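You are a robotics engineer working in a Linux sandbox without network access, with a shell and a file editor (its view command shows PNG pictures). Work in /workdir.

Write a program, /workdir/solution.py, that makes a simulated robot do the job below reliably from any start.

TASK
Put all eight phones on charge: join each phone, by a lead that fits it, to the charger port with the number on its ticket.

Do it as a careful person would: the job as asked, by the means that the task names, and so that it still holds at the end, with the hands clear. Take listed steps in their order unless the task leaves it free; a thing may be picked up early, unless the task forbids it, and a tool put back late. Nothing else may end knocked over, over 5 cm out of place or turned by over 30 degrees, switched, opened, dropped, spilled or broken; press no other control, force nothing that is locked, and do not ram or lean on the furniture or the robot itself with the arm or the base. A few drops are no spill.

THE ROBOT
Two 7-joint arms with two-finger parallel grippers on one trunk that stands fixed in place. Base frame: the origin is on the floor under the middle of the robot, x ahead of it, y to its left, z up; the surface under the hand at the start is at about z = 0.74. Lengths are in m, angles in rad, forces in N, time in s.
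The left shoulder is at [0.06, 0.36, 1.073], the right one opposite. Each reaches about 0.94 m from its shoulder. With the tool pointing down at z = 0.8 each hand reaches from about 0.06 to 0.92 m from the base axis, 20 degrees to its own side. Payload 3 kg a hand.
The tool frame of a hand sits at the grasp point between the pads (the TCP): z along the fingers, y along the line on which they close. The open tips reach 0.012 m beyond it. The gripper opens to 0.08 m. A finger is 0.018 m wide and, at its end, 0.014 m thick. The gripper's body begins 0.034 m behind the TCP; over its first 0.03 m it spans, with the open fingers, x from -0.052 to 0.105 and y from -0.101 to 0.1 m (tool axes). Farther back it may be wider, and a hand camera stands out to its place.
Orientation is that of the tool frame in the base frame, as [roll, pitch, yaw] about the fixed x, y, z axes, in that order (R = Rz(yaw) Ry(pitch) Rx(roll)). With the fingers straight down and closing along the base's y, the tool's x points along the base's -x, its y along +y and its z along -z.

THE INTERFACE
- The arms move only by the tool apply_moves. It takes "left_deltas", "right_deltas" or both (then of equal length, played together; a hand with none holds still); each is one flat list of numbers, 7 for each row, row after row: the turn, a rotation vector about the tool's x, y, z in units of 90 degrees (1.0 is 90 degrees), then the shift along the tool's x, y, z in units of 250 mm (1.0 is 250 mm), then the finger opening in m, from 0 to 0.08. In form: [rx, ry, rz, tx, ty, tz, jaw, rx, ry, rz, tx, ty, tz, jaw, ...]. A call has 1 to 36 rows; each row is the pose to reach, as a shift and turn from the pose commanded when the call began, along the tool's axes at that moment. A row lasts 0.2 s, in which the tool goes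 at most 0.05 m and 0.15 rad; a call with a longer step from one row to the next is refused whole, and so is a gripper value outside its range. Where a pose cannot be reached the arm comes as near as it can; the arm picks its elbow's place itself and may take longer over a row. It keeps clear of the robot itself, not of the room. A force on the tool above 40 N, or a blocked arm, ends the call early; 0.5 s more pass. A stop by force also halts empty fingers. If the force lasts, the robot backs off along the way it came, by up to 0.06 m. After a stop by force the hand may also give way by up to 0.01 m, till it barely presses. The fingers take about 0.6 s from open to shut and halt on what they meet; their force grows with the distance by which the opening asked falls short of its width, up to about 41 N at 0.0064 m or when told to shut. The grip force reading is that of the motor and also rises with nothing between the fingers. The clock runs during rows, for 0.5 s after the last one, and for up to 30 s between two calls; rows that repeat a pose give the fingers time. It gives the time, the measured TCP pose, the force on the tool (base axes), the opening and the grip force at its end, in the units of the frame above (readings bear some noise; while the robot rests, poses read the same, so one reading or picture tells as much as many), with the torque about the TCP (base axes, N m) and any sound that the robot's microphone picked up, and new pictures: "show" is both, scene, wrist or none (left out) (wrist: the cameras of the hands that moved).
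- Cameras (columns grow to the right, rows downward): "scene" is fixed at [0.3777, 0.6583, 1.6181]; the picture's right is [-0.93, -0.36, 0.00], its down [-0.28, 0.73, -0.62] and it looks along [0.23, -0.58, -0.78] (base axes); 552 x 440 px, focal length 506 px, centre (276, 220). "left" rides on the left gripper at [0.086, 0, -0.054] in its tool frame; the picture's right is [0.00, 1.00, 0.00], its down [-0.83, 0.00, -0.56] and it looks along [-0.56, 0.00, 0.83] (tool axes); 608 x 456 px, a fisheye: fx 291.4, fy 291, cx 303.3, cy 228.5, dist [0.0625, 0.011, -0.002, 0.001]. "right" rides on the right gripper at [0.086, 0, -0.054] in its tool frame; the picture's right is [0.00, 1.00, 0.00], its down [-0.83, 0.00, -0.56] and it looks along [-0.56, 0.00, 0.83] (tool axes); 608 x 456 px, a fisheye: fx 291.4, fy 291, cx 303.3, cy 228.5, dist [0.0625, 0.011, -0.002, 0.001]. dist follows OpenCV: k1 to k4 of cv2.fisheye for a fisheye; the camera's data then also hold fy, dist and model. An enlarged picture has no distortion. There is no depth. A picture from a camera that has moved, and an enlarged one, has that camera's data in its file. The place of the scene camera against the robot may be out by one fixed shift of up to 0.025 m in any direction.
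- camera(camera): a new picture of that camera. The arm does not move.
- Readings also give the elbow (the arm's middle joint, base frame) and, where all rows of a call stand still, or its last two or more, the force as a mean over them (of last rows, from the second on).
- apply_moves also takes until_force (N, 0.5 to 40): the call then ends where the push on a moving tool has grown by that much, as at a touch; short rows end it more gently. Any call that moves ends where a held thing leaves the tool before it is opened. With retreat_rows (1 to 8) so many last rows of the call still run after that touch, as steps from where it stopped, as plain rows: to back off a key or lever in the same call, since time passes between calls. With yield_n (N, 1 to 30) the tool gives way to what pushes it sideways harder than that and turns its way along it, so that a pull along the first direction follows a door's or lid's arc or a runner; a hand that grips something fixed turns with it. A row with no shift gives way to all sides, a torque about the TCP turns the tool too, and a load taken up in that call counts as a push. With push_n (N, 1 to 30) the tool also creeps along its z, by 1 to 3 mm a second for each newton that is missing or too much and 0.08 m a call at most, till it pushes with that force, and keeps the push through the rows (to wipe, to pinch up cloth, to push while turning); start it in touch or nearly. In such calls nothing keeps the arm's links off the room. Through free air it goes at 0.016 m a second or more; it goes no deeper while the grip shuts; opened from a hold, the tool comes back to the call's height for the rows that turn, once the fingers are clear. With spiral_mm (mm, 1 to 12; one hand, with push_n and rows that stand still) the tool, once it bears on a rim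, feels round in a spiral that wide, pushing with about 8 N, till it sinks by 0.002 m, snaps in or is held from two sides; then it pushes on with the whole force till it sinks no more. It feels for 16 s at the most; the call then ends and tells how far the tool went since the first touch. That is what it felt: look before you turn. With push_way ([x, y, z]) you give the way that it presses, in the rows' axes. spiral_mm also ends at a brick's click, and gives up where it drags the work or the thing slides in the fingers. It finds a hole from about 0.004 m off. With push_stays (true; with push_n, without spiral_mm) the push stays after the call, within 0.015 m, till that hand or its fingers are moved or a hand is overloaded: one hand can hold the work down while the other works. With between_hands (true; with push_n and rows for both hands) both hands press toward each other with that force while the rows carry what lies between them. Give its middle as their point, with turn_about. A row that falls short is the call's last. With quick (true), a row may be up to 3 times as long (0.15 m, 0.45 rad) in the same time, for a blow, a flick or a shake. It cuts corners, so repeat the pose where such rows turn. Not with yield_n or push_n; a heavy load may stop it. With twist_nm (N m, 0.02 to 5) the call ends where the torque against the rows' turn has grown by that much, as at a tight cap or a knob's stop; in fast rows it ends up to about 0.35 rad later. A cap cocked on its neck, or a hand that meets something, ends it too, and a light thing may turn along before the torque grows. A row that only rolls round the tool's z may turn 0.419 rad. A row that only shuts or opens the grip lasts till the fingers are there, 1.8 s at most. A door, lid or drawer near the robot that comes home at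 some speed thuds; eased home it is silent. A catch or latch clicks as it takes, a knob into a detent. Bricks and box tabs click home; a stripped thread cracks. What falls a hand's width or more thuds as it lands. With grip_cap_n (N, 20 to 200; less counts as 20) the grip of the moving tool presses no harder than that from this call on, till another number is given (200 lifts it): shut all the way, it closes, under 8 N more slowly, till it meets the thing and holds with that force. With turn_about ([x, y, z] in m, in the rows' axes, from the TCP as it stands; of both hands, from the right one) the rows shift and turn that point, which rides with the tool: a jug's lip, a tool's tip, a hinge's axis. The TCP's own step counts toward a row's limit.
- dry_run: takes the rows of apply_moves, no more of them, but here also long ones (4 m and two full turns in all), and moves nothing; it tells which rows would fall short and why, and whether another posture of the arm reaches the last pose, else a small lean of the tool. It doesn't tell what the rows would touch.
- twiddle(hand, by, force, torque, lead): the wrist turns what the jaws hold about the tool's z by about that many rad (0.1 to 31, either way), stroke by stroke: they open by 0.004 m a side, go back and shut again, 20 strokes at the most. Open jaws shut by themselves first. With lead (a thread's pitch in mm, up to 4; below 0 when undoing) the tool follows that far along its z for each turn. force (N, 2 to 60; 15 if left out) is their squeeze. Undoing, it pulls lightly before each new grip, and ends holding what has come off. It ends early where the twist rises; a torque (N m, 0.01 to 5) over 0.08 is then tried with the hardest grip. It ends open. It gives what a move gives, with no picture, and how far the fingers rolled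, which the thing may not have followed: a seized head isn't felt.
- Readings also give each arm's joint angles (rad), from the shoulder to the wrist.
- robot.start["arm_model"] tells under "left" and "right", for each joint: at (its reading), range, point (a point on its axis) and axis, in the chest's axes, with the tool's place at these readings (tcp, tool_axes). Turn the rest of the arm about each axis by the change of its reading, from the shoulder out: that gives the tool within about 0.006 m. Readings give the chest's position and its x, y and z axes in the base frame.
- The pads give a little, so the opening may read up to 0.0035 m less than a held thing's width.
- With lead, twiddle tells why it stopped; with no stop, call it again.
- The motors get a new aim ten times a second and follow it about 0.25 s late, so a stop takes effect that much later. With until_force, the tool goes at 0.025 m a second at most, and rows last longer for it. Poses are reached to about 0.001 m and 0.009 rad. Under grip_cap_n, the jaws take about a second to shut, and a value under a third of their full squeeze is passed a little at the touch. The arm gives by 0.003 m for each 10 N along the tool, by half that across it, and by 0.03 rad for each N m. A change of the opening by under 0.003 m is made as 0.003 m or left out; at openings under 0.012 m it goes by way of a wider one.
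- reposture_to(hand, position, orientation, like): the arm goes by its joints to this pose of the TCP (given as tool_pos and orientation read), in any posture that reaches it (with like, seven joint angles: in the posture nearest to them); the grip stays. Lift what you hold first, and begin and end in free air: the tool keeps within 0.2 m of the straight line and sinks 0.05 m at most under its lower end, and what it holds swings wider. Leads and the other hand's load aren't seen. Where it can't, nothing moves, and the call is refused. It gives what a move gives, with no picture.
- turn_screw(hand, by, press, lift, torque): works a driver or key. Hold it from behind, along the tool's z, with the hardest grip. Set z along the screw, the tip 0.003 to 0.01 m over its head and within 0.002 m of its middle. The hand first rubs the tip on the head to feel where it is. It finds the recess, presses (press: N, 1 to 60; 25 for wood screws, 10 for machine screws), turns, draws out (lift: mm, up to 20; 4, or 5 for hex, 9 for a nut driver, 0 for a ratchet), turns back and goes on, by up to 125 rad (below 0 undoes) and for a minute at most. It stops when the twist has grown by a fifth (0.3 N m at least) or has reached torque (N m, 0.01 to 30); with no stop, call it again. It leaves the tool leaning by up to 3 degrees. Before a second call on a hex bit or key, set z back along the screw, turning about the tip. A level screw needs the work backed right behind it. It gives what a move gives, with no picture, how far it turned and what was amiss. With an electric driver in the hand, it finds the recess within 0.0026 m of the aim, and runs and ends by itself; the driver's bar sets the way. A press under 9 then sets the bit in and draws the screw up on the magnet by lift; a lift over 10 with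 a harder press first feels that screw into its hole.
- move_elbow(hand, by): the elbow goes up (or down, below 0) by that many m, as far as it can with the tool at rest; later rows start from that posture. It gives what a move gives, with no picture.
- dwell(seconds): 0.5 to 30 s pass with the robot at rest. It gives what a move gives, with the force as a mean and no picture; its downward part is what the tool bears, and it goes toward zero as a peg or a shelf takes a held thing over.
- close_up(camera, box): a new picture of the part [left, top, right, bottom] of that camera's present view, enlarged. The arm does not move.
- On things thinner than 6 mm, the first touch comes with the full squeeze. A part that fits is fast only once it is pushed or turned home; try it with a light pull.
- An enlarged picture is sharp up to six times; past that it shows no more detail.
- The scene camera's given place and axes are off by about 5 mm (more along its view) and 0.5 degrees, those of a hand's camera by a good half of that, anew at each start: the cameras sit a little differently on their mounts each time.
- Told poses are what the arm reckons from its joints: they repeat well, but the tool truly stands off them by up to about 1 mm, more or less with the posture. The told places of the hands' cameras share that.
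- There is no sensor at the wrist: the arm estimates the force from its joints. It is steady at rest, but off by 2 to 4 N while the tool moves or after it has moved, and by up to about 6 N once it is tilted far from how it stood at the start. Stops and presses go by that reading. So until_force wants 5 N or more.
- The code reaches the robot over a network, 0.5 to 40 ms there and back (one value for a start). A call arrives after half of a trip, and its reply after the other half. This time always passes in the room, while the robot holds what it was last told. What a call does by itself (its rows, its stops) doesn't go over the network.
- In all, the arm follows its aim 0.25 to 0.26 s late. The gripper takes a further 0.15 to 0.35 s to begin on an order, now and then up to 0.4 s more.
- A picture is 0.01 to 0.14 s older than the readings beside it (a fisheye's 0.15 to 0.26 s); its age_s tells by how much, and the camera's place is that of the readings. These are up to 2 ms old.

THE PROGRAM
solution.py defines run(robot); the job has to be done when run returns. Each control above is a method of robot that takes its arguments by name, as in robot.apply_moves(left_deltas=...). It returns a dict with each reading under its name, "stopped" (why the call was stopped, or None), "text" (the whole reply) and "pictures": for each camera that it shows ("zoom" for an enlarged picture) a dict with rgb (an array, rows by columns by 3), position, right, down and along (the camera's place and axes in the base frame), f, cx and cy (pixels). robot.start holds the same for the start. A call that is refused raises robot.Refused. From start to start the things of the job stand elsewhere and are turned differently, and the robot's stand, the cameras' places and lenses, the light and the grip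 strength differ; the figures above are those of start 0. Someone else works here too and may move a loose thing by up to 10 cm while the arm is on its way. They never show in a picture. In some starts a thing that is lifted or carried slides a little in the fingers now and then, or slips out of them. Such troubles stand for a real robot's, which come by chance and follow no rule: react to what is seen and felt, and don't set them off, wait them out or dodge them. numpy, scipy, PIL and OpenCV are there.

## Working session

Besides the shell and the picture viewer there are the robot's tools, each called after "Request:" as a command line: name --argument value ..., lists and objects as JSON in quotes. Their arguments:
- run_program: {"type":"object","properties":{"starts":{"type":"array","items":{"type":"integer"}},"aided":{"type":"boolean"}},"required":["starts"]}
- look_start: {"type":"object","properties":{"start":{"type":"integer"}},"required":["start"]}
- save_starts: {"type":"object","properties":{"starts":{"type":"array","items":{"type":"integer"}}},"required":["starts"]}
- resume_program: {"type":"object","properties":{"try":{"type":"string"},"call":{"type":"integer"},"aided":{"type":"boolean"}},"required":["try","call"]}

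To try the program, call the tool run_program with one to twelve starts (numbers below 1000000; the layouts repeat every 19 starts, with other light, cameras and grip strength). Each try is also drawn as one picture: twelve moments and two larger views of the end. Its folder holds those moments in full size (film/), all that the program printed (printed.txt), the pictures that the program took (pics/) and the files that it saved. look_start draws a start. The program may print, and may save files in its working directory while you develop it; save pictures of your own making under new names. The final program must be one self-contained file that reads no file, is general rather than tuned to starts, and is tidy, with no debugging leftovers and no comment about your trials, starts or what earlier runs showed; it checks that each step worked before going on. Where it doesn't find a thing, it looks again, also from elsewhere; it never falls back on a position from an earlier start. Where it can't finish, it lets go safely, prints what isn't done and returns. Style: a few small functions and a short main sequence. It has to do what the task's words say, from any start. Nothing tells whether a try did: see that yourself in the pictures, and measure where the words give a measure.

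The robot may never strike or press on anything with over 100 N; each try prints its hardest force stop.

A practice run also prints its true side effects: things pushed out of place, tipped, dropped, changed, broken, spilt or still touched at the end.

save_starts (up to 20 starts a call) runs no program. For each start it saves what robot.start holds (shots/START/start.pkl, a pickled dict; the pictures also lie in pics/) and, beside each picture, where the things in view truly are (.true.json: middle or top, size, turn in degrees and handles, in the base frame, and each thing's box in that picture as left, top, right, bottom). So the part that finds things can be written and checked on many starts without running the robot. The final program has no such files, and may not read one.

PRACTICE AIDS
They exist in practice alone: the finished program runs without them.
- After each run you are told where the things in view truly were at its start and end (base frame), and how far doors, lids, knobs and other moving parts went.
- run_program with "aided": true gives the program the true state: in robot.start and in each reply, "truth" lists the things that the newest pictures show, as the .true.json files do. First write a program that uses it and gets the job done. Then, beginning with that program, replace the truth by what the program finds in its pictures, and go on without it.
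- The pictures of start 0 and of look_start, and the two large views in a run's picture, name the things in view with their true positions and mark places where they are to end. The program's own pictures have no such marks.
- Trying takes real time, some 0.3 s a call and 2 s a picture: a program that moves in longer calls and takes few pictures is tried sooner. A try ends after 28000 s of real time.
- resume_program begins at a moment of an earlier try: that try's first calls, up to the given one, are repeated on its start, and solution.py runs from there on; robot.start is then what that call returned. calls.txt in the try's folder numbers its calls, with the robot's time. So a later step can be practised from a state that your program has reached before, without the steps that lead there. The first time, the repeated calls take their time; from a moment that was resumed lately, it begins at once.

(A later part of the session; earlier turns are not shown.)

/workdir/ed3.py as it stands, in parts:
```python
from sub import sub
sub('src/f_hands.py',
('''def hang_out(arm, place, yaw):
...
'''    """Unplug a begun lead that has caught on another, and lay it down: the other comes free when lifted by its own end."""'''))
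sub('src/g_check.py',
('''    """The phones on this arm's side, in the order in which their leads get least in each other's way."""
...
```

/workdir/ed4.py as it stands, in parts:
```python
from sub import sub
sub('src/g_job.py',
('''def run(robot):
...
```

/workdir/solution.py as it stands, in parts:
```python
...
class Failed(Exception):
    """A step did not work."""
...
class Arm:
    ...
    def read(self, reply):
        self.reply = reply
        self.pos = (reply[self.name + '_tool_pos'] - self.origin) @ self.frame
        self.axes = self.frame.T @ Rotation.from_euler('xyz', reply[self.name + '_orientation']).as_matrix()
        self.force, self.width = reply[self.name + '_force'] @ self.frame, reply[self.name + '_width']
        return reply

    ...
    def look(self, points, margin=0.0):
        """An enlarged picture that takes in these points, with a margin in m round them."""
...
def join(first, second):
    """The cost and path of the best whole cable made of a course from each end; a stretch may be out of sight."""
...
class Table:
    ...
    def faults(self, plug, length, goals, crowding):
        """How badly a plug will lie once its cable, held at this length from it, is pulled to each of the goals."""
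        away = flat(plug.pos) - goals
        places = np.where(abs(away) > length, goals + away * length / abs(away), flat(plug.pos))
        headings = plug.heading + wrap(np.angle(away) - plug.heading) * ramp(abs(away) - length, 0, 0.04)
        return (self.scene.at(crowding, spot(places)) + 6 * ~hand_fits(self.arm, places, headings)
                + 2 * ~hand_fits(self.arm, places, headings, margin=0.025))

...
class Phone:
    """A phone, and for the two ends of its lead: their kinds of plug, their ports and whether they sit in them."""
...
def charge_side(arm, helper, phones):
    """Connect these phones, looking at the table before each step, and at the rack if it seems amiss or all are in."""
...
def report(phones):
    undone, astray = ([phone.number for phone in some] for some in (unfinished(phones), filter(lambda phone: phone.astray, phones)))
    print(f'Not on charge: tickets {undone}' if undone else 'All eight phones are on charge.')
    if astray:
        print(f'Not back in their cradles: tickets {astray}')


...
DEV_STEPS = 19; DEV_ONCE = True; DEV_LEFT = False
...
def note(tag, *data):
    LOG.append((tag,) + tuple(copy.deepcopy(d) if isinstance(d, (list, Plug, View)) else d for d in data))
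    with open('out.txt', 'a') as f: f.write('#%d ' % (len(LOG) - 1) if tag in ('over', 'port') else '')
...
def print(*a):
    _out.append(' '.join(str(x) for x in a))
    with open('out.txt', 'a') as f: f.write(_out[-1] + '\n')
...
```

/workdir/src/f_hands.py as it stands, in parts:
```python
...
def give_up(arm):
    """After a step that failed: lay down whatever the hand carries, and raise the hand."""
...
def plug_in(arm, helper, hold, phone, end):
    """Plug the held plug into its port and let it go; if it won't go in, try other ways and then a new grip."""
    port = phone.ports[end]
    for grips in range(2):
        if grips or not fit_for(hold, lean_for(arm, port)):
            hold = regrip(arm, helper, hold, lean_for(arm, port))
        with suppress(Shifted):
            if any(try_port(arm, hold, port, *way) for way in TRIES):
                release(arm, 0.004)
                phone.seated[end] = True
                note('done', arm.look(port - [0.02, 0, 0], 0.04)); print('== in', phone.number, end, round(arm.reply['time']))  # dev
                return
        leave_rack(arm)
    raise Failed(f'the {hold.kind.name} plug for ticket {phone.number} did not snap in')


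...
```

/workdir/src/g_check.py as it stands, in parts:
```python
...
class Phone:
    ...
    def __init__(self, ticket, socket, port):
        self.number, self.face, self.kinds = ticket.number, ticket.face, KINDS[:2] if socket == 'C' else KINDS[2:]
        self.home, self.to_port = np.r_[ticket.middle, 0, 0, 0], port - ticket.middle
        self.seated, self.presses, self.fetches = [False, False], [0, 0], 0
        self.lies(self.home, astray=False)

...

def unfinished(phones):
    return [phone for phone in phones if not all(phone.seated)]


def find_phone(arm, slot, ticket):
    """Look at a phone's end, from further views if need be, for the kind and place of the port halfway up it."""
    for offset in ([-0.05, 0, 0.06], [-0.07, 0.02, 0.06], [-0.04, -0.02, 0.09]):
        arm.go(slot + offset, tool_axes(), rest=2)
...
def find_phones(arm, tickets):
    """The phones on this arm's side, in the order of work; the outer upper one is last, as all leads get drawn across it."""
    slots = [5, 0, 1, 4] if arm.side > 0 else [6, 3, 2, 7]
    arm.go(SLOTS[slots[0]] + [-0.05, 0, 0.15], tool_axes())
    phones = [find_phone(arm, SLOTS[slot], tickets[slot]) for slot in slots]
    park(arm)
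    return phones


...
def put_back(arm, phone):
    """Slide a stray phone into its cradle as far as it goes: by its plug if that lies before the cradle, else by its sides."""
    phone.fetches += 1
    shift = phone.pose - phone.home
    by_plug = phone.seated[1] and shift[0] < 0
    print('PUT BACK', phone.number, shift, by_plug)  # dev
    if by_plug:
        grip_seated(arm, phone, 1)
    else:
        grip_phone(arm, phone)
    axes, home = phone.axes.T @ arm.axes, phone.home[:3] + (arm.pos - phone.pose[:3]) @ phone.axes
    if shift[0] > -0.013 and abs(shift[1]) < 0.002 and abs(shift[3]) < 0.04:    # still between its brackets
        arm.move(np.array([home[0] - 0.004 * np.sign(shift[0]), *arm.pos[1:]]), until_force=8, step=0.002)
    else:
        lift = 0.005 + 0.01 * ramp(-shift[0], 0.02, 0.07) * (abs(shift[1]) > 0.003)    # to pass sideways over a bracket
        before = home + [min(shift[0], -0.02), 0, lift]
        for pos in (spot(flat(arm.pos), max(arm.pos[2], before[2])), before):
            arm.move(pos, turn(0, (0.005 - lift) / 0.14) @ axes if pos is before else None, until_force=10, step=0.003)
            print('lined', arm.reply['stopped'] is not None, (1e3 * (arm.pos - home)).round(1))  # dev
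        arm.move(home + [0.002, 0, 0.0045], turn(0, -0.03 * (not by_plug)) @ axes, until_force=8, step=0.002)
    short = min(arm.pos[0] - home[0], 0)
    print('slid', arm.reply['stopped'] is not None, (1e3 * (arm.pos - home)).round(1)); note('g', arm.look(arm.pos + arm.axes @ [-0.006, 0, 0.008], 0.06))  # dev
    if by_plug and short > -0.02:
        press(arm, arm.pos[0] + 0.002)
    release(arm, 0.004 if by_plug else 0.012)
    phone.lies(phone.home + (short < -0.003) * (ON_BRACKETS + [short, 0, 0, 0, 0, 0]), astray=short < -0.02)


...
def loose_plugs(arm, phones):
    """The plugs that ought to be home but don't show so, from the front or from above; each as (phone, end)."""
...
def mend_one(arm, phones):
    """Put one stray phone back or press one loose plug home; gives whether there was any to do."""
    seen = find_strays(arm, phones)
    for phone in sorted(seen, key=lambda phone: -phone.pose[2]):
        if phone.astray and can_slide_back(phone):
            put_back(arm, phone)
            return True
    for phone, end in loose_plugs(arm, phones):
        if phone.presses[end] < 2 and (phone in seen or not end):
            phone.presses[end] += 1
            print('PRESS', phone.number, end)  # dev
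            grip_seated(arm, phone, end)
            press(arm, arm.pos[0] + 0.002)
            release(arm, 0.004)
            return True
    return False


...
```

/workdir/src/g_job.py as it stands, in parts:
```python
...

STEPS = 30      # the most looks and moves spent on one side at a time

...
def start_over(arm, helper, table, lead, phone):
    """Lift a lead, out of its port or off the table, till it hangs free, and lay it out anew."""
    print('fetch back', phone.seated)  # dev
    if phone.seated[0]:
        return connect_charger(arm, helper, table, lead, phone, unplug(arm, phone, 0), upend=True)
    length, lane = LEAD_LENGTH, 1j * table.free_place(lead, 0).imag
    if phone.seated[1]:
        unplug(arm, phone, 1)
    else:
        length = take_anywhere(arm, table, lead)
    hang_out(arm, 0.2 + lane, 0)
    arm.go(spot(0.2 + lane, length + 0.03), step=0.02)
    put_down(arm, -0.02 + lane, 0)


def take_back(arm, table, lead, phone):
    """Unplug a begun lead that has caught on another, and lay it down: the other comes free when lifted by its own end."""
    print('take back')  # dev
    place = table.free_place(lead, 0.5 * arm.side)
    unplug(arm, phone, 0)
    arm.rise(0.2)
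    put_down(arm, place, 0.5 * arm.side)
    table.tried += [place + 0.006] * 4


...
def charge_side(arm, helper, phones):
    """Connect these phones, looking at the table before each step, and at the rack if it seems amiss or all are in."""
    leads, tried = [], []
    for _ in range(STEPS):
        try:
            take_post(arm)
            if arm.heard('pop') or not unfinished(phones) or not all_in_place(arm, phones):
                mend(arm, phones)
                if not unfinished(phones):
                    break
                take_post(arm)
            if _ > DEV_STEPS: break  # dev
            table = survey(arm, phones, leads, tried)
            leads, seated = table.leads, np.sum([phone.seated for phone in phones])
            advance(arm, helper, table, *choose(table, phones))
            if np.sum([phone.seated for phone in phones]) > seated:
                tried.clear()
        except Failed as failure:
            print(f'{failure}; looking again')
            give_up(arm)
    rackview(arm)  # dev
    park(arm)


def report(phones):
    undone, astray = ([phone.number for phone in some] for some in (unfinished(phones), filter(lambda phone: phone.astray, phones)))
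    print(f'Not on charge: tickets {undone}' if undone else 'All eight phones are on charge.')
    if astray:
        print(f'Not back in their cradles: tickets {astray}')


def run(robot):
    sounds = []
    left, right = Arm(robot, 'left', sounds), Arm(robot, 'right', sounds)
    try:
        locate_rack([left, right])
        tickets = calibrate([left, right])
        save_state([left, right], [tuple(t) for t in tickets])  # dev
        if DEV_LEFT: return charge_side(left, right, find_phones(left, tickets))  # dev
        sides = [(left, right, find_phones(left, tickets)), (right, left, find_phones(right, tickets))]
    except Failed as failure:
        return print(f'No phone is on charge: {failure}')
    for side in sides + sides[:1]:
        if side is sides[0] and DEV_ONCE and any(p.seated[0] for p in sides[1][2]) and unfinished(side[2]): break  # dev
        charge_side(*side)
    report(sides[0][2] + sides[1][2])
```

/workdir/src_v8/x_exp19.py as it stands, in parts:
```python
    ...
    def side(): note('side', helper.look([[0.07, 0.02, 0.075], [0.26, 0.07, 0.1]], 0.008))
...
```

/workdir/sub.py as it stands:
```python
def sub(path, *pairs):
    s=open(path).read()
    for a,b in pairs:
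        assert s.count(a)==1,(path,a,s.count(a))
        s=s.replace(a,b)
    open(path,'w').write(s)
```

```bash
cd /workdir; cp -r src src_v9; python - <<'E'
from sub import sub
sub('src/g_check.py',
 ("[6, 3, 2, 7]", "[3, 2, 6, 7]"),
 ("        self.seated, self.presses, self.fetches = [False, False], [0, 0], 0\n",
  "        self.seated, self.presses, self.fetches, self.confirmed = [False, False], [0, 0], 0, False\n"),
 ("def unfinished(phones):\n    return [phone for phone in phones if not all(phone.seated)]\n",
  "def unfinished(phones):\n    return [phone for phone in phones if not all(phone.seated)]\n\n\ndef plugs_in(phones):\n    return sum(sum(phone.seated) for phone in phones)\n"),
 ("    for phone, end in loose_plugs(arm, phones):\n",
  "    loose = loose_plugs(arm, phones)\n    for phone in phones:\n        phone.confirmed = phone in seen and (phone, 0) not in loose and (phone, 1) not in loose\n    for phone, end in loose:\n"),
)
sub('src/f_hands.py',
 ("                note('done', arm.look(port - [0.02, 0, 0], 0.04)); print('== in', phone.number, end, round(arm.reply['time']))  # dev\n",
  "                print(f'Ticket {phone.number}: the {hold.kind.name} plug is in.')\n                note('done', arm.look(port - [0.02, 0, 0], 0.04)); print('== in', phone.number, end, round(arm.reply['time']))  # dev\n"),
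)
sub('src/g_check.py',
 ("    phone.fetches += 1\n", "    print(f'Ticket {phone.number}: the phone has left its cradle.')\n    phone.fetches += 1\n"),
 ("            phone.presses[end] += 1\n", "            print(f'Ticket {phone.number}: the {phone.kinds[end].name} plug does not show as home.')\n            phone.presses[end] += 1\n"),
)
sub('src/g_job.py',
 ("STEPS = 30      # the most looks and moves spent on one side at a time", "PATIENCE = 10   # how many steps in a row may pass on one side without one more plug going in"),
 ("    leads, tried = [], []\n    for _ in range(STEPS):\n", "    leads, tried, counts = [], [], [plugs_in(phones)]\n    while len(counts) - np.argmax(counts) <= PATIENCE:\n"),
 ("            if _ > DEV_STEPS: break  # dev\n", ""),
 ("table.leads, np.sum([phone.seated for phone in phones])", "table.leads, plugs_in(phones)"),
 ("            if np.sum([phone.seated for phone in phones]) > seated:", "            if plugs_in(phones) > seated:"),
 ("        except Failed as failure:\n            print(f'{failure}; looking again')\n            give_up(arm)\n",
  "        except (Failed, arm.robot.Refused) as failure:\n            print(f'Looking again, as {failure}.')\n            give_up(arm)\n        counts.append(plugs_in(phones))\n"),
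 ("""    undone, astray = ([phone.number for phone in some] for some in (unfinished(phones), filter(lambda phone: phone.astray, phones)))
    print(f'Not on charge: tickets {undone}' if undone else 'All eight phones are on charge.')
    if astray:
        print(f'Not back in their cradles: tickets {astray}')
""", """    faults = {'Not on charge': unfinished(phones),
              'Not back in their cradles': [phone for phone in phones if phone.astray],
              'Not seen with both plugs home': [phone for phone in phones if all(phone.seated) and not phone.confirmed]}
    lines = [f'{fault}: tickets {sorted(phone.number for phone in some)}.' for fault, some in faults.items() if some]
    print('\\n'.join(lines) or 'All eight phones are on charge.')
"""),
 ("        if side is sides[0] and DEV_ONCE and any(p.seated[0] for p in sides[1][2]) and unfinished(side[2]): break  # dev\n", ""),
 ("    print('fetch back', phone.seated)  # dev\n", "    print(f'Ticket {phone.number}: laying its lead out anew.')\n    print('fetch back', phone.seated)  # dev\n"),
 ("    print('take back')  # dev\n", "    print(f'Ticket {phone.number}: its lead has caught on another.')\n"),
)
sub('src/g_check.py', ("print(f'{failure}; looking again')", "print(f'Looking again, as {failure}.')"))
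E
cat > fin.sh <<'E'
cd /workdir; cat src/[a-h]_*.py | grep -v '# dev$' > solution.py; python -c "import solution"
E
sh fin.sh; wc solution.py; grep -n 'note(\|DEV_\|# dev\|rackview\|save_state' solution.py; python -m pyflakes solution.py 2>&1 | head; python - <<'E'
import re,ast,collections
s=open('/workdir/solution.py').read(); t=ast.parse(s)
loads=collections.Counter()
for n in ast.walk(t):
    if isinstance(n,ast.Name) and isinstance(n.ctx,ast.Load): loads[n.id]+=1
    if isinstance(n,ast.Attribute) and isinstance(n.ctx,ast.Load): loads[n.attr]+=1
for n in ast.walk(t):
    if isinstance(n,(ast.FunctionDef,ast.ClassDef)) and not loads[n.name] and not n.name.startswith('__'): print('unused def',n.name)
    if isinstance(n,ast.Attribute) and isinstance(n.ctx,ast.Store) and not loads[n.attr]: print('unused attr',n.attr,n.lineno)
    if isinstance(n,ast.Name) and isinstance(n.ctx,ast.Store) and not loads[n.id] and n.id!='_': print('unused name',n.id,n.lineno)
    if isinstance(n,ast.alias) and not loads[(n.asname or n.name)]: print('unused import',n.name)
for f in ast.walk(t):
    if isinstance(f,ast.FunctionDef):
        l={n.id for n in ast.walk(f) if isinstance(n,ast.Name) and isinstance(n.ctx,ast.Load)}
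        st={n.id for n in ast.walk(f) if isinstance(n,ast.Name) and isinstance(n.ctx,ast.Store)}|{a.arg for a in f.args.args}
        if st-l-{'_','self'}: print('local unused',f.name,st-l-{'_','self'})
import builtins
defined={n.id for n in ast.walk(t) if isinstance(n,ast.Name) and isinstance(n.ctx,ast.Store)}|{n.name for n in ast.walk(t) if isinstance(n,(ast.FunctionDef,ast.ClassDef,ast.ExceptHandler))}|{a.arg for a in ast.walk(t) if isinstance(a,ast.arg)}|{n.asname or n.name for n in ast.walk(t) if isinstance(n,ast.alias)}|set(dir(builtins))
print('undefined',{n.id for n in ast.walk(t) if isinstance(n,ast.Name)}-defined)
print('long lines',sum(len(l)>140 for l in s.splitlines()),max(map(len,s.splitlines())))
E
```

```text
 1646 11508 87176 solution.py
python3.13: No module named pyflakes
unused def run
undefined set()
long lines 1 144
```

```bash
cd /workdir; cat src/c_plugs.py src/d_leads.py | grep -v '^\s*$'
```

```text
# ---------------------------------------------------------------- plugs on the table
Kind = namedtuple('Kind', 'name shade width height tip tip_width tip_height')
WHITE, BLACK, METAL = range(3)
KINDS = [Kind('A', WHITE, 0.016, 0.008, 0.009, 0.012, 0.0045), Kind('C', WHITE, 0.012, 0.007, 0.0066, 0.0083, 0.0025),
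         Kind('A', BLACK, 0.016, 0.008, 0.009, 0.012, 0.0045), Kind('round', BLACK, 0.0094, 0.0094, 0.009, 0.0055, 0.0055)]
BODY, SLEEVE = 0.012, 0.009     # half the length of a plug's body; the length of the sleeve behind it
def ring(x, width, height, bevel):
    """The corners of a bevelled cross section."""
    return [(x, a * (width / 2 - u), b * (height / 2 - v)) for a, b in product((-1, 1), (-1, 1)) for u, v in ((0, bevel), (bevel, 0))]
def shape(kind):
    """The shade and the corners of a plug's sleeve, tip and body."""
    bevel, tip_bevel = (0.0016, 0.0016) if kind.name == 'round' else (0.0011, 0.0003)
    sleeve = ring(-BODY - SLEEVE, 0.0044, 0.0044, 0.0013) + ring(-BODY, 0.0055, 0.0055, 0.0016)
    tip = [ring(x, kind.tip_width, kind.tip_height, tip_bevel) for x in (BODY - 0.0002, BODY + kind.tip - 0.0008)]
    body = [ring(side * (BODY - 0.0002 - bevel + less), kind.width - 2 * less, kind.height - 2 * less, bevel - less)
            for side in (-1, 1) for less in (0, bevel)]
    return [(kind.shade, np.array(sleeve)), (METAL, np.vstack(tip)), (kind.shade, np.vstack(body))]
SHAPES = {kind: shape(kind) for kind in KINDS}
class Plug:
    """A plug with the middle of its body at x, y, z; if z is left out it rests on the table."""
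    phone = None    # the phone whose lead it belongs to, if it sits in a port
    def __init__(self, kind, x, y, heading, roll=0.0, pitch=0.0, z=None):
        self.kind, self.end = kind, int(kind.name != 'A')
        self.heading, self.roll, self.pitch, self.axes = wrap(heading), wrap(2 * roll) / 2, pitch, turn(heading, pitch, roll)
        self.resting = -min((corners @ self.axes[2]).min() for _, corners in SHAPES[kind])
        self.pos = np.array([x, y, self.resting if z is None else z])
        self.tail = self.pos - (BODY + SLEEVE) * self.axes[:, 0]
    def pose(self):
        return np.array([*self.pos[:2], self.heading, self.roll, self.pitch, self.pos[2]])
    def parts(self):
        return [(shade, self.pos + corners @ self.axes.T) for shade, corners in SHAPES[self.kind]]
def match(picture, plug):
    """How well a picture's odds of white, black and metal bear out this plug."""
    parts = [(shade, picture.cells(corners)) for shade, corners in plug.parts()]
    points = np.vstack([cells for _, cells in parts])
    low, high = np.int32(points.min(0)) - 1, np.int32(points.max(0)) + 3
    if np.any(low < 0) or np.any(high > picture.odds.shape[1:]):
        return -9.0
    fine = np.full((high - low) * 4, 3, np.uint8)
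    for shade, cells in parts:
        cv2.fillConvexPoly(fine, cv2.convexHull(np.int32(((cells - low) * 4 + 1.5)[:, ::-1] * 16)), shade, shift=4)
    return sum(weight * np.sum(cv2.resize(np.float32(fine == shade), None, fx=0.25, fy=0.25, interpolation=cv2.INTER_AREA)
                               * picture.odds[shade, low[0]:high[0], low[1]:high[1]])
               for shade, weight in ((plug.kind.shade, 1), (METAL, 2))) * (picture.step * 100) ** 2
def refine(pictures, plug, free, reach, within):
    """The plug that matches the pictures best near the given one, with so many numbers of its pose set free."""
    start, units = plug.pose(), np.diag([0.001, 0.001, 0.06, 0.25, 0.08, 0.001])[:free]
    best = minimize(lambda x: -sum(match(picture, Plug(plug.kind, *start + x @ units)) for picture in pictures), np.zeros(free),
                    method='Nelder-Mead', options={'initial_simplex': reach * (np.eye(free + 1, free) - 1 / (free + 1)),
                                                   'xatol': within, 'fatol': 9, 'maxfev': 700})
    plug = Plug(plug.kind, *start + best.x @ units)
    plug.score = -best.fun
    return plug
class Outlines:
    """A close picture's outlines, as odds that are high just inside a white, black or metal thing and low just outside."""
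    step = 0.00025
    def __init__(self, view, near, blur):
        self.view, self.scale = view, np.linalg.norm(near - view.pos) / view.f / self.step
        logs = np.log(cv2.resize(np.float32(view.rgb), None, fx=self.scale, fy=self.scale, interpolation=cv2.INTER_AREA) + 8)
        tint, light, sigma = logs[..., 2] - logs[..., 0], logs[..., 1], blur / self.step
        self.odds = np.float32([-6 * sigma ** 0.7 * ndimage.gaussian_laplace(tint + gain * light, sigma) for gain in (0.7, -0.7, 0)])
    def cells(self, points):
        return ((self.view.project(points) + 0.5) * self.scale - 0.5)[..., ::-1]
def measure(views, plug):
    """How exactly a plug lies, from close pictures taken from two sides."""
    rough, sharp = ([Outlines(view, plug.pos, blur) for view in views] for blur in (0.001, 0.0003))
    places = plug.pos[:2] + np.outer(span(0.004, 0.002), turn(plug.heading)[:2, 1])
    guesses = [max((Plug(plug.kind, *place, plug.heading, roll, pitch, z) for place in places for z in np.arange(0.004, 0.02, 0.001)),
                   key=lambda guess: sum(match(picture, guess) for picture in rough))
               for roll in (0, 0.8, -0.8, 1.57)[:2 if plug.kind.name == 'round' else 4] for pitch in (0, 0.3, -0.3)]
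    fits = [refine(sharp, refine(rough, guess, 6, 2, 0.15), 6, 0.7, 0.1) for guess in guesses]
    seen = refine(sharp, max(fits, key=lambda fit: fit.score), 6, 0.4, 0.03)
    seen.fits = [round(float(fit.score), 2) for fit in fits]; seen.low = seen.pos[2] - seen.resting  # dev
    seen.pos[2] = seen.resting if seen.pos[2] < seen.resting + 0.0013 else seen.pos[2] + 0.0005
    return seen
def lift_in_grip(view, plug):
    """How much higher than this plug the one in the fingers shows, by the front edge of its body."""
    rises, edge = span(0.008, 0.0002), plug.pos + [BODY - 0.001, 0, plug.kind.height / 2 - 0.0003]
    light = np.log(view.sample(plane(edge, UP, [0, 1, 0], rises, span(0.002, 0.0002))).max(-1).mean(1) + 8)
    change = ndimage.gaussian_filter1d(light, 1.5, order=1) * (1 if plug.kind.shade == BLACK else -1)
    first = np.argmax((change == ndimage.maximum_filter1d(change, 7)) & (change > 0.4 * change.max()))
    if plug.kind.shade == WHITE:
        return rises[first] - 0.001     # a white body merges with its bright tip
    return min(rises[first], 0) if plug.kind.name == 'A' else rises[first]      # a black one may merge with all of a wide tip
def aside_in_grip(view, plug):
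    """How much farther left than this plug the one in the fingers shows, by the mirror line of plug and fingers."""
    step, reach = 0.0001, 40
    top = plane(plug.pos + plug.kind.height / 2 * UP, [1, 0, 0], [0, 1, 0], span(0.008, 0.0005), span(plug.kind.width / 2 + 0.004, step))
    edges = np.sqrt(abs(ndimage.gaussian_filter1d(np.log(view.sample(top).mean(-1) + 8), 2, axis=1, order=1)))
    mirrored = sum(np.convolve(row, row) for row in edges - edges.mean(1, keepdims=True))
    return (np.argmax(mirrored[len(mirrored) // 2 - reach:][:2 * reach + 1]) - reach) * step / 2
def seat(view, kind, port):
    """From 0 to 1: how plainly the outline of a plug shows straight before a port; and how far it stands out."""
    scale = np.linalg.norm(port - view.pos) / view.f / 0.00025
    logs = np.log(cv2.resize(np.float32(view.rgb), None, fx=scale, fy=scale, interpolation=cv2.INTER_AREA) + 8)
    slopes = ndimage.gaussian_filter(logs, (1.2, 1.2, 0), (0, 1, 0)) + 1j * ndimage.gaussian_filter(logs, (1.2, 1.2, 0), (1, 0, 0))
    fits = []
    for out, aside, above in product(span(0.003, 0.0005) + 0.001, span(0.0015, 0.0005), span(0.0005, 0.0005)):
        body = SHAPES[kind][2][1] + port + [-BODY - out, aside, above]
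        hull = flat(cv2.convexHull(np.float32((view.project(body) + 0.5) * scale - 0.5))[:, 0])
        reach = np.r_[0, np.cumsum(abs(np.roll(hull, -1) - hull))]
        rim = np.interp(np.linspace(0, reach[-1], 81), reach, np.r_[hull, hull[0]])
        middles, along = (rim[1:] + rim[:-1] + 1 + 1j) / 2, np.diff(rim)
        slope = slopes[np.clip(np.int32(middles.imag), 0, len(logs) - 1), np.clip(np.int32(middles.real), 0, logs.shape[1] - 1)]
        slope *= (abs(along) / along)[:, None]
        edge = np.linalg.norm(slope.imag, axis=1) - 3 * np.linalg.norm(slope.real, axis=1)
        fits.append((np.mean(ramp(edge, 0, 0.03) + 0.3 * ramp(edge, 0, 0.3)), np.mean(ramp(edge, 0, 0.03)), out))
    return max(fits)[1:]
class Map:
    """Pictures from one place laid out on the table's level, and what is white, black or metal there."""
    LEVEL, step = 0.003, 0.0005
    def __init__(self, views, low, high):
        self.eye, self.low = views[0].pos, np.array(low)
        self.grid = plane([0, 0, self.LEVEL], [1, 0, 0], [0, 1, 0], *(np.arange(a, b, self.step) for a, b in zip(low, high)))
        weights = [np.float32(ramp(view.inset(self.grid), 0, 40))[..., None] for view in views]
        self.rgb = sum(view.sample(self.grid) * w for view, w in zip(views, weights)) / (sum(weights) + 1e-6)
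        smooth = cv2.GaussianBlur(self.rgb, (0, 0), 0.5) + 8
        top = (sum(weights)[..., 0] > 0) & on_table(self.grid)
        ratio = smooth / np.median(smooth[top], axis=0)
        tint = np.log(ratio[..., 2] / ratio[..., 0])
        wood = np.float32(top & (abs(tint) < 0.05))
        local = [cv2.blur(a, (round(0.08 / self.step),) * 2) + 0.01 for a in (wood * ratio[..., 1], wood)]
        self.light = light = ratio[..., 1] * local[1] / local[0]
        self.covered = np.maximum(ramp(tint - np.clip(0.22 * light, 0.14, 0.31), -0.08, 0.08), 1 - ramp(light, 0.4, 0.55))
        shades = [ramp(light, 1.0, 1.5), 1 - ramp(light, 0.75, 1.0), ramp(light, 0.65, 0.9) * (1 - 0.3 * ramp(light, 1.45, 1.8))]
        self.odds = np.float32(np.where(top, 2 * np.array(shades) * self.covered - 1, -0.3))
    def cells(self, points):
        """Where points in space show in the map, as row and column."""
        rays = points - self.eye
        return (self.eye[:2] + rays[..., :2] * (self.LEVEL - self.eye[2]) / rays[..., 2:] - self.low) / self.step
    def at(self, layer, places):
        """A layer's values at places on the table."""
        cells = np.clip(np.int32((places[..., :2] - self.low) / self.step + 0.5), 0, np.array(layer.shape) - 1)
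        return layer[cells[..., 0], cells[..., 1]]
    def guesses(self, shade, x, y, heading):
        """The plugs of each kind, flat or on edge and pointing either way, that fit best near a place; the likeliest first."""
        plugs = [Plug(kind, x, y, heading + flip, roll) for kind in KINDS if kind.shade == shade
                 for flip in (0, np.pi) for roll in (0, 1.57)[:1 if kind.name == 'round' else 2]]
        return sorted((refine([self], plug, 3, 2, 0.06) for plug in plugs), key=lambda plug: -plug.score)
    def sights(self):
        """The plugs that show in the map: for each a list of what it may be, the likeliest first."""
        step = 3 * self.step
        odds = [cv2.blur(layer, (3, 3))[::3, ::3] for layer in self.odds]
        window = plane([0, 0], [1, 0], [0, 1], span(0.024, step), span(0.024, step))
        headings, found, kept = np.arange(36) * np.pi / 18, [], []
        for shade in (WHITE, BLACK):
            scores = []
            for heading in headings:
                along, across = np.moveaxis(window @ turn(heading)[:2, :2], -1, 0)
                masks = [(abs(along) < BODY) & (abs(across) < 0.005), (abs(along - BODY - 0.004) < 0.003) & (abs(across) < 0.003)]
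                scores.append(sum(weight * cv2.filter2D(odds[layer], -1, np.float32(mask / mask.sum()))
                                  for layer, mask, weight in zip((shade, METAL), masks, (1, 0.5))))
            best, which = np.max(scores, axis=0), np.argmax(scores, axis=0)
            for row, col in np.argwhere((best > 0.3) & (best == ndimage.maximum_filter(best, 9))):
                x, y = self.low + np.array([row, col]) * step
                if x < -0.04 or abs(y) > 0.175:
                    found.append(self.guesses(shade, x, y, headings[which[row, col]]))
        for guesses in sorted(found, key=lambda guesses: -guesses[0].score):
            best = guesses[0]
            if best.score > 1.4 and all(np.any(abs(((best.pos - other.pos) @ turn(other.heading))[:2]) > [0.022, 0.007]) for other, *_ in kept):
                unlike = {}
                for plug in guesses:
                    unlike.setdefault((plug.end, abs(wrap(plug.heading - best.heading)) > 1), plug)
                kept.append([plug for plug in unlike.values() if plug.score > best.score - 1])
        return kept
def on_table(points, margin=0.0):
    """Whether points lie over the table's free top."""
    x, y = points[..., 0], abs(points[..., 1])
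    return (x > -0.116 + margin) & (x < 0.293 - margin) & (y < 0.485 - margin) & ((y > 0.19 + margin) | (x < -0.006 - margin))
# ---------------------------------------------------------------- leads on the table
LEAD_LENGTH, STRIDE = 0.434, 0.005
# Plugs and path run from end 0 (the charger's) to end 1; a plug out of sight is None.
Lead = namedtuple('Lead', 'plugs path shade burden', defaults=[0])
Front = namedtuple('Front', 'places headings costs parents')
class Tracer:
    """Follows the cables of one shade through a map."""
    BENDS = np.array([0, 0.06, -0.06, 0.14, -0.14, 0.25, -0.25, 0.4, -0.4, 0.6, -0.6, 0.85, -0.85])
    def __init__(self, scene, shade):
        self.scene = scene
        sigma = 0.0012 / scene.step
        bright = np.log(scene.light) * (1 if shade == WHITE else -1)
        self.layers = [ndimage.gaussian_filter(bright, sigma, order) * sigma ** sum(order)
                       for order in ((1, 0), (0, 1), (2, 0), (1, 1), (0, 2))]
        self.layers.append(np.where(on_table(scene.grid), ramp(scene.odds[shade], -0.8, 0.4), 0.85))
    def likeness(self, places, headings):
        """From 0 to 1: how much a cable seems to run through these places along these headings."""
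        x, y, xx, xy, yy, shade = (self.scene.at(layer, places) for layer in self.layers)
        u, v = -np.sin(headings), np.cos(headings)
        across, along = xx * u * u + 2 * xy * u * v + yy * v * v, xx * v * v - 2 * xy * u * v + yy * u * u
        ridge = ramp(-across - 0.7 * abs(x * u + y * v) - 0.5 * abs(along), 0, 0.15) ** 0.5
        return np.maximum(ridge, 0.4 * (shade > 0.9)) * shade
    def follow(self, plug):
        """The likeliest courses of the cable that leaves a plug, stride by stride, the cheapest first."""
        fronts = [Front(plug.tail[None, :2], np.array([plug.heading + np.pi]), np.zeros(1), [0])]
        while len(fronts) * STRIDE < 0.8 * LEAD_LENGTH:
            last = fronts[-1]
            parents = np.repeat(np.arange(len(last.costs)), len(self.BENDS))
            headings = (last.headings[:, None] + self.BENDS).ravel()
            strides = STRIDE * np.c_[np.cos(headings), np.sin(headings)]
            places = last.places[parents] + strides
            seen = (self.likeness(places, headings) + self.likeness(places - strides / 2, headings)) / 2
            costs = (last.costs[:, None] + 2.5 * self.BENDS ** 2).ravel() + 1 - seen
            order = np.argsort(costs)[:4000]
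            cells = np.round(np.c_[places[order] / 0.0015, headings[order] / 0.2]) @ [1e6, 1e3, 1]
            keep = order[np.sort(np.unique(cells, return_index=True)[1])[:500]]
            fronts.append(Front(places[keep], headings[keep], costs[keep], parents[keep]))
        return fronts
def course(fronts, count, index):
    path = []
    for front in fronts[count::-1]:
        path.append(front.places[index])
        index = front.parents[index]
    return np.array(path[::-1])
def join(first, second):
    """The cost and path of the best whole cable made of a course from each end; a stretch may be out of sight."""
    whole, best = round(LEAD_LENGTH / STRIDE), (99, 0, 0, 0, 0)
    for i, missing in product(range(10, len(first), 2), (-2, -1, 0, 1, 2, 3, 6, 12, 20, 30)):
        j = whole - i - missing
        if not 0 < j < len(second):
            continue
        a, b = (Front(*(part[:40] for part in front)) for front in (first[i], second[j]))
        gap = (b.places[None] - a.places[:, None]) @ [1, 1j] * np.exp(-1j * a.headings)[:, None]
        if missing > 3:
            fault = missing + 3 + ramp(abs(gap) - missing * STRIDE, -0.005, 0.1) * 200
        else:
            fault = ((gap.imag / 0.002) ** 2 + (gap.real / 0.004) ** 2 + 2.5 * wrap(b.headings - a.headings[:, None] - np.pi) ** 2
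                     + np.log1p(((gap.real - missing * STRIDE) / 0.005) ** 2) * 2)
        total = a.costs[:, None] + b.costs + fault
        best = min(best, (total.min(), i, j, *np.unravel_index(total.argmin(), total.shape)))
    cost, i, j, m, n = best
    return cost, np.vstack([course(first, i, m), course(second, j, n)[::-1]])
def leave_table(fronts):
    """The cost and path of the best course that runs on to the rack or over an edge."""
    totals = [front.costs + 99 * on_table(front.places, -0.01) - 0.05 * count for count, front in enumerate(fronts)]
    count = int(np.argmin([total.min() for total in totals]))
    return min(totals[count].min(), 20), course(fronts, count, totals[count].argmin())
def runs_to(path, port):
    """Whether a cable that goes out of sight at the end of this path may run on over the rack to a port."""
    x, y = path[-1]
    return x > -0.02 and abs(y) < 0.2 and np.linalg.norm([x, y, 0] - port) < LEAD_LENGTH - len(path) * STRIDE + 0.07
def pair_cost(a, b, former):
    """Two plugs more likely belong together if they lie side by side, or if they did at the last look."""
    def same(old, new):
        return old and np.linalg.norm(old.pos - new.pos) < 0.01
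    return (min(np.linalg.norm(a.pos - b.pos) / 0.05 + abs(wrap(a.heading - b.heading)), 4)
            - 8 * any(same(lead.plugs[0], a) and same(lead.plugs[1], b) for lead in former))
def lead_offers(scene, shade, sights, former):
    """Each way to make a lead of one or two of the plugs seen, as (cost, the sights that it uses, lead)."""
    tracer = Tracer(scene, shade)
    index = {plug: i for i, sight in enumerate(sights) for plug in sight if plug.kind.shade == shade}
    fronts = {plug: tracer.follow(plug) for plug in index}
    loose = {plug: leave_table(fronts[plug]) for plug in index}
    offers = [(20 + cost * (not plug.phone) - 8 * plug.score, {index[plug]}, Lead((None, plug), path[::-1], shade) if plug.end
               else Lead((plug, None), path, shade)) for plug, (cost, path) in loose.items()]
    for a, b in product(index, index):
        if a.end < b.end and index[a] != index[b] and not (a.phone and b.phone):
            if a.phone or b.phone:      # a cable can't be followed over the rack
                anchor, (cost, path) = (a, loose[b]) if a.phone else (b, loose[a])
                cost, path = cost + (22 if runs_to(path, anchor.phone.ports[anchor.end]) else 99), path[::2 * anchor.end - 1]
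            else:
                cost, path = join(fronts[a], fronts[b])
            offers.append((cost + pair_cost(a, b, former) - 8 * (a.score + b.score), {index[a], index[b]}, Lead((a, b), path, shade)))
    return offers
def cheapest(offers, free, most):
    """The cost and leads of the cheapest set of at most so many offers that uses no sight twice."""
    if not free or not most:
        return 0, []
    choices = [cheapest(offers, free - {min(free)}, most)]
    for cost, used, lead in offers:
        if min(free) in used and used <= free and cost < 0:
            rest, leads = cheapest(offers, free - used, most - 1)
            choices.append((cost + rest, [lead] + leads))
    return min(choices, key=lambda choice: choice[0])
def spine(lead, step=0.0005):
    """Closely spaced points along a lead, through the bodies of its plugs."""
    first, last = ([(plug.pos + 0.009 * plug.axes[:, 0])[:2]] if plug and not plug.phone else [] for plug in lead.plugs)
    path = np.vstack([*first, lead.path, *last])
    reach = np.r_[0, np.cumsum(np.linalg.norm(np.diff(path, axis=0), axis=1))]
    return np.column_stack([np.interp(np.arange(0, max(reach[-1], 3 * step), step), reach, part) for part in path.T])
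def burdens(scene, leads):
    """How much each lead would bring up with it; a lead that lies over it is caught most readily by its middle.
    At a crossing the lower cable's sheen is broken."""
    spines, breaks = [spine(lead) for lead in leads], []
    for lead, points in zip(leads, spines):
        ahead = np.gradient(ndimage.gaussian_filter1d(points, 4, axis=0, mode='nearest'), axis=0)
        aside = ahead[:, ::-1] * [1, -1] / (np.linalg.norm(ahead, axis=1, keepdims=True) + 1e-9)
        sheen = np.log([scene.at(scene.light, points + aside * by) for by in span(0.0005, 0.0005)])
        sheen = sheen.max(0) if lead.shade == WHITE else -sheen.min(0)
        breaks.append(ndimage.grey_closing(sheen, 60) - sheen)
    under = np.zeros(len(leads))
    for i, j in combinations(range(len(leads)), 2):
        gaps, nearest = cKDTree(spines[j]).query(spines[i])
        for (zone,) in ndimage.find_objects(ndimage.label(gaps < 0.004)[0]):
            if gaps[zone].min() < 0.001:
                middle, half = zone.start + gaps[zone].argmin(), (zone.stop - zone.start) // 2 + 4
                mine, other = (breaks[k][max(at - half, 0):at + half + 1].max() for k, at in ((i, middle), (j, nearest[middle])))
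                share = ramp(np.log((mine + 0.01) / (other + 0.01)), -0.5, 0.5)
                for lower, upper, at, odds in ((i, j, nearest[middle], share), (j, i, middle, 1 - share)):
                    under[lower] += odds * (0.6 + 1.4 * ramp(min(at, len(spines[upper]) - at) * 0.0005, 0.14, 0.21))
    return under
def find_leads(scene, sights, former, shades):
    """Pair the plugs up by their cables, into at most one lead for each of these shades."""
    leads = []
    scene.offers = []  # dev
    for shade in sorted(set(shades)):
        offers = lead_offers(scene, shade, sights, former)
        scene.offers.append(offers)  # dev
        leads += cheapest(offers, {i for _, used, _ in offers for i in used}, shades.count(shade))[1]
    return [lead._replace(burden=burden) for lead, burden in zip(leads, burdens(scene, leads))]
```

```bash
cd /workdir; python - <<'E'
import solution as S, numpy as np, types
T=S.Ticket
ph=[S.Phone(T(i+1,np.zeros(3),None),'C',np.zeros(3)) for i in range(4)]
S.report(ph)
class R: 
    class Refused(Exception): pass
arm=types.SimpleNamespace(robot=R,heard=lambda s:False)
n=[0]
S.take_post=S.park=S.give_up=lambda a:None
S.all_in_place=lambda a,p:True
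def mend(a,ps):
    for p in ps: p.confirmed=p.number!=2
S.mend=mend
S.survey=lambda *a:types.SimpleNamespace(leads=[])
S.choose=lambda t,ps:(None,S.unfinished(ps)[0])
def adv(a,h,t,l,p):
    n[0]+=1
    if n[0]%3: raise S.Failed('x')
    p.seated[int(p.seated[0])]=True
S.advance=adv
import io,contextlib
with contextlib.redirect_stdout(io.StringIO()): S.charge_side(arm,None,ph)
print(n); S.report(ph); ph[1].confirmed=True; S.report(ph)
ph[0].seated=[False,False]; n[0]=0
def adv(*a): n[0]+=1; raise R.Refused('y')
S.advance=adv
with contextlib.redirect_stdout(io.StringIO()): S.charge_side(arm,None,ph)
print(n)
E
sed -n '/^def charge_side/,$p' solution.py
```

```text
Not on charge: tickets [1, 2, 3, 4].
[24]
Not seen with both plugs home: tickets [2].
All eight phones are on charge.
[10]
def charge_side(arm, helper, phones):
    """Connect these phones, looking at the table before each step, and at the rack if it seems amiss or all are in."""
    leads, tried, counts = [], [], [plugs_in(phones)]
    while len(counts) - np.argmax(counts) <= PATIENCE:
        try:
            take_post(arm)
            if arm.heard('pop') or not unfinished(phones) or not all_in_place(arm, phones):
                mend(arm, phones)
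                if not unfinished(phones):
                    break
                take_post(arm)
            table = survey(arm, phones, leads, tried)
            leads, seated = table.leads, plugs_in(phones)
            advance(arm, helper, table, *choose(table, phones))
            if plugs_in(phones) > seated:
                tried.clear()
        except (Failed, arm.robot.Refused) as failure:
            print(f'Looking again, as {failure}.')
            give_up(arm)
        counts.append(plugs_in(phones))
    park(arm)


def report(phones):
    faults = {'Not on charge': unfinished(phones),
              'Not back in their cradles': [phone for phone in phones if phone.astray],
              'Not seen with both plugs home': [phone for phone in phones if all(phone.seated) and not phone.confirmed]}
    lines = [f'{fault}: tickets {sorted(phone.number for phone in some)}.' for fault, some in faults.items() if some]
    print('\n'.join(lines) or 'All eight phones are on charge.')


def run(robot):
    sounds = []
    left, right = Arm(robot, 'left', sounds), Arm(robot, 'right', sounds)
    try:
        locate_rack([left, right])
        tickets = calibrate([left, right])
        sides = [(left, right, find_phones(left, tickets)), (right, left, find_phones(right, tickets))]
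    except Failed as failure:
        return print(f'No phone is on charge: {failure}')
    for side in sides + sides[:1]:
        charge_side(*side)
    report(sides[0][2] + sides[1][2])
```

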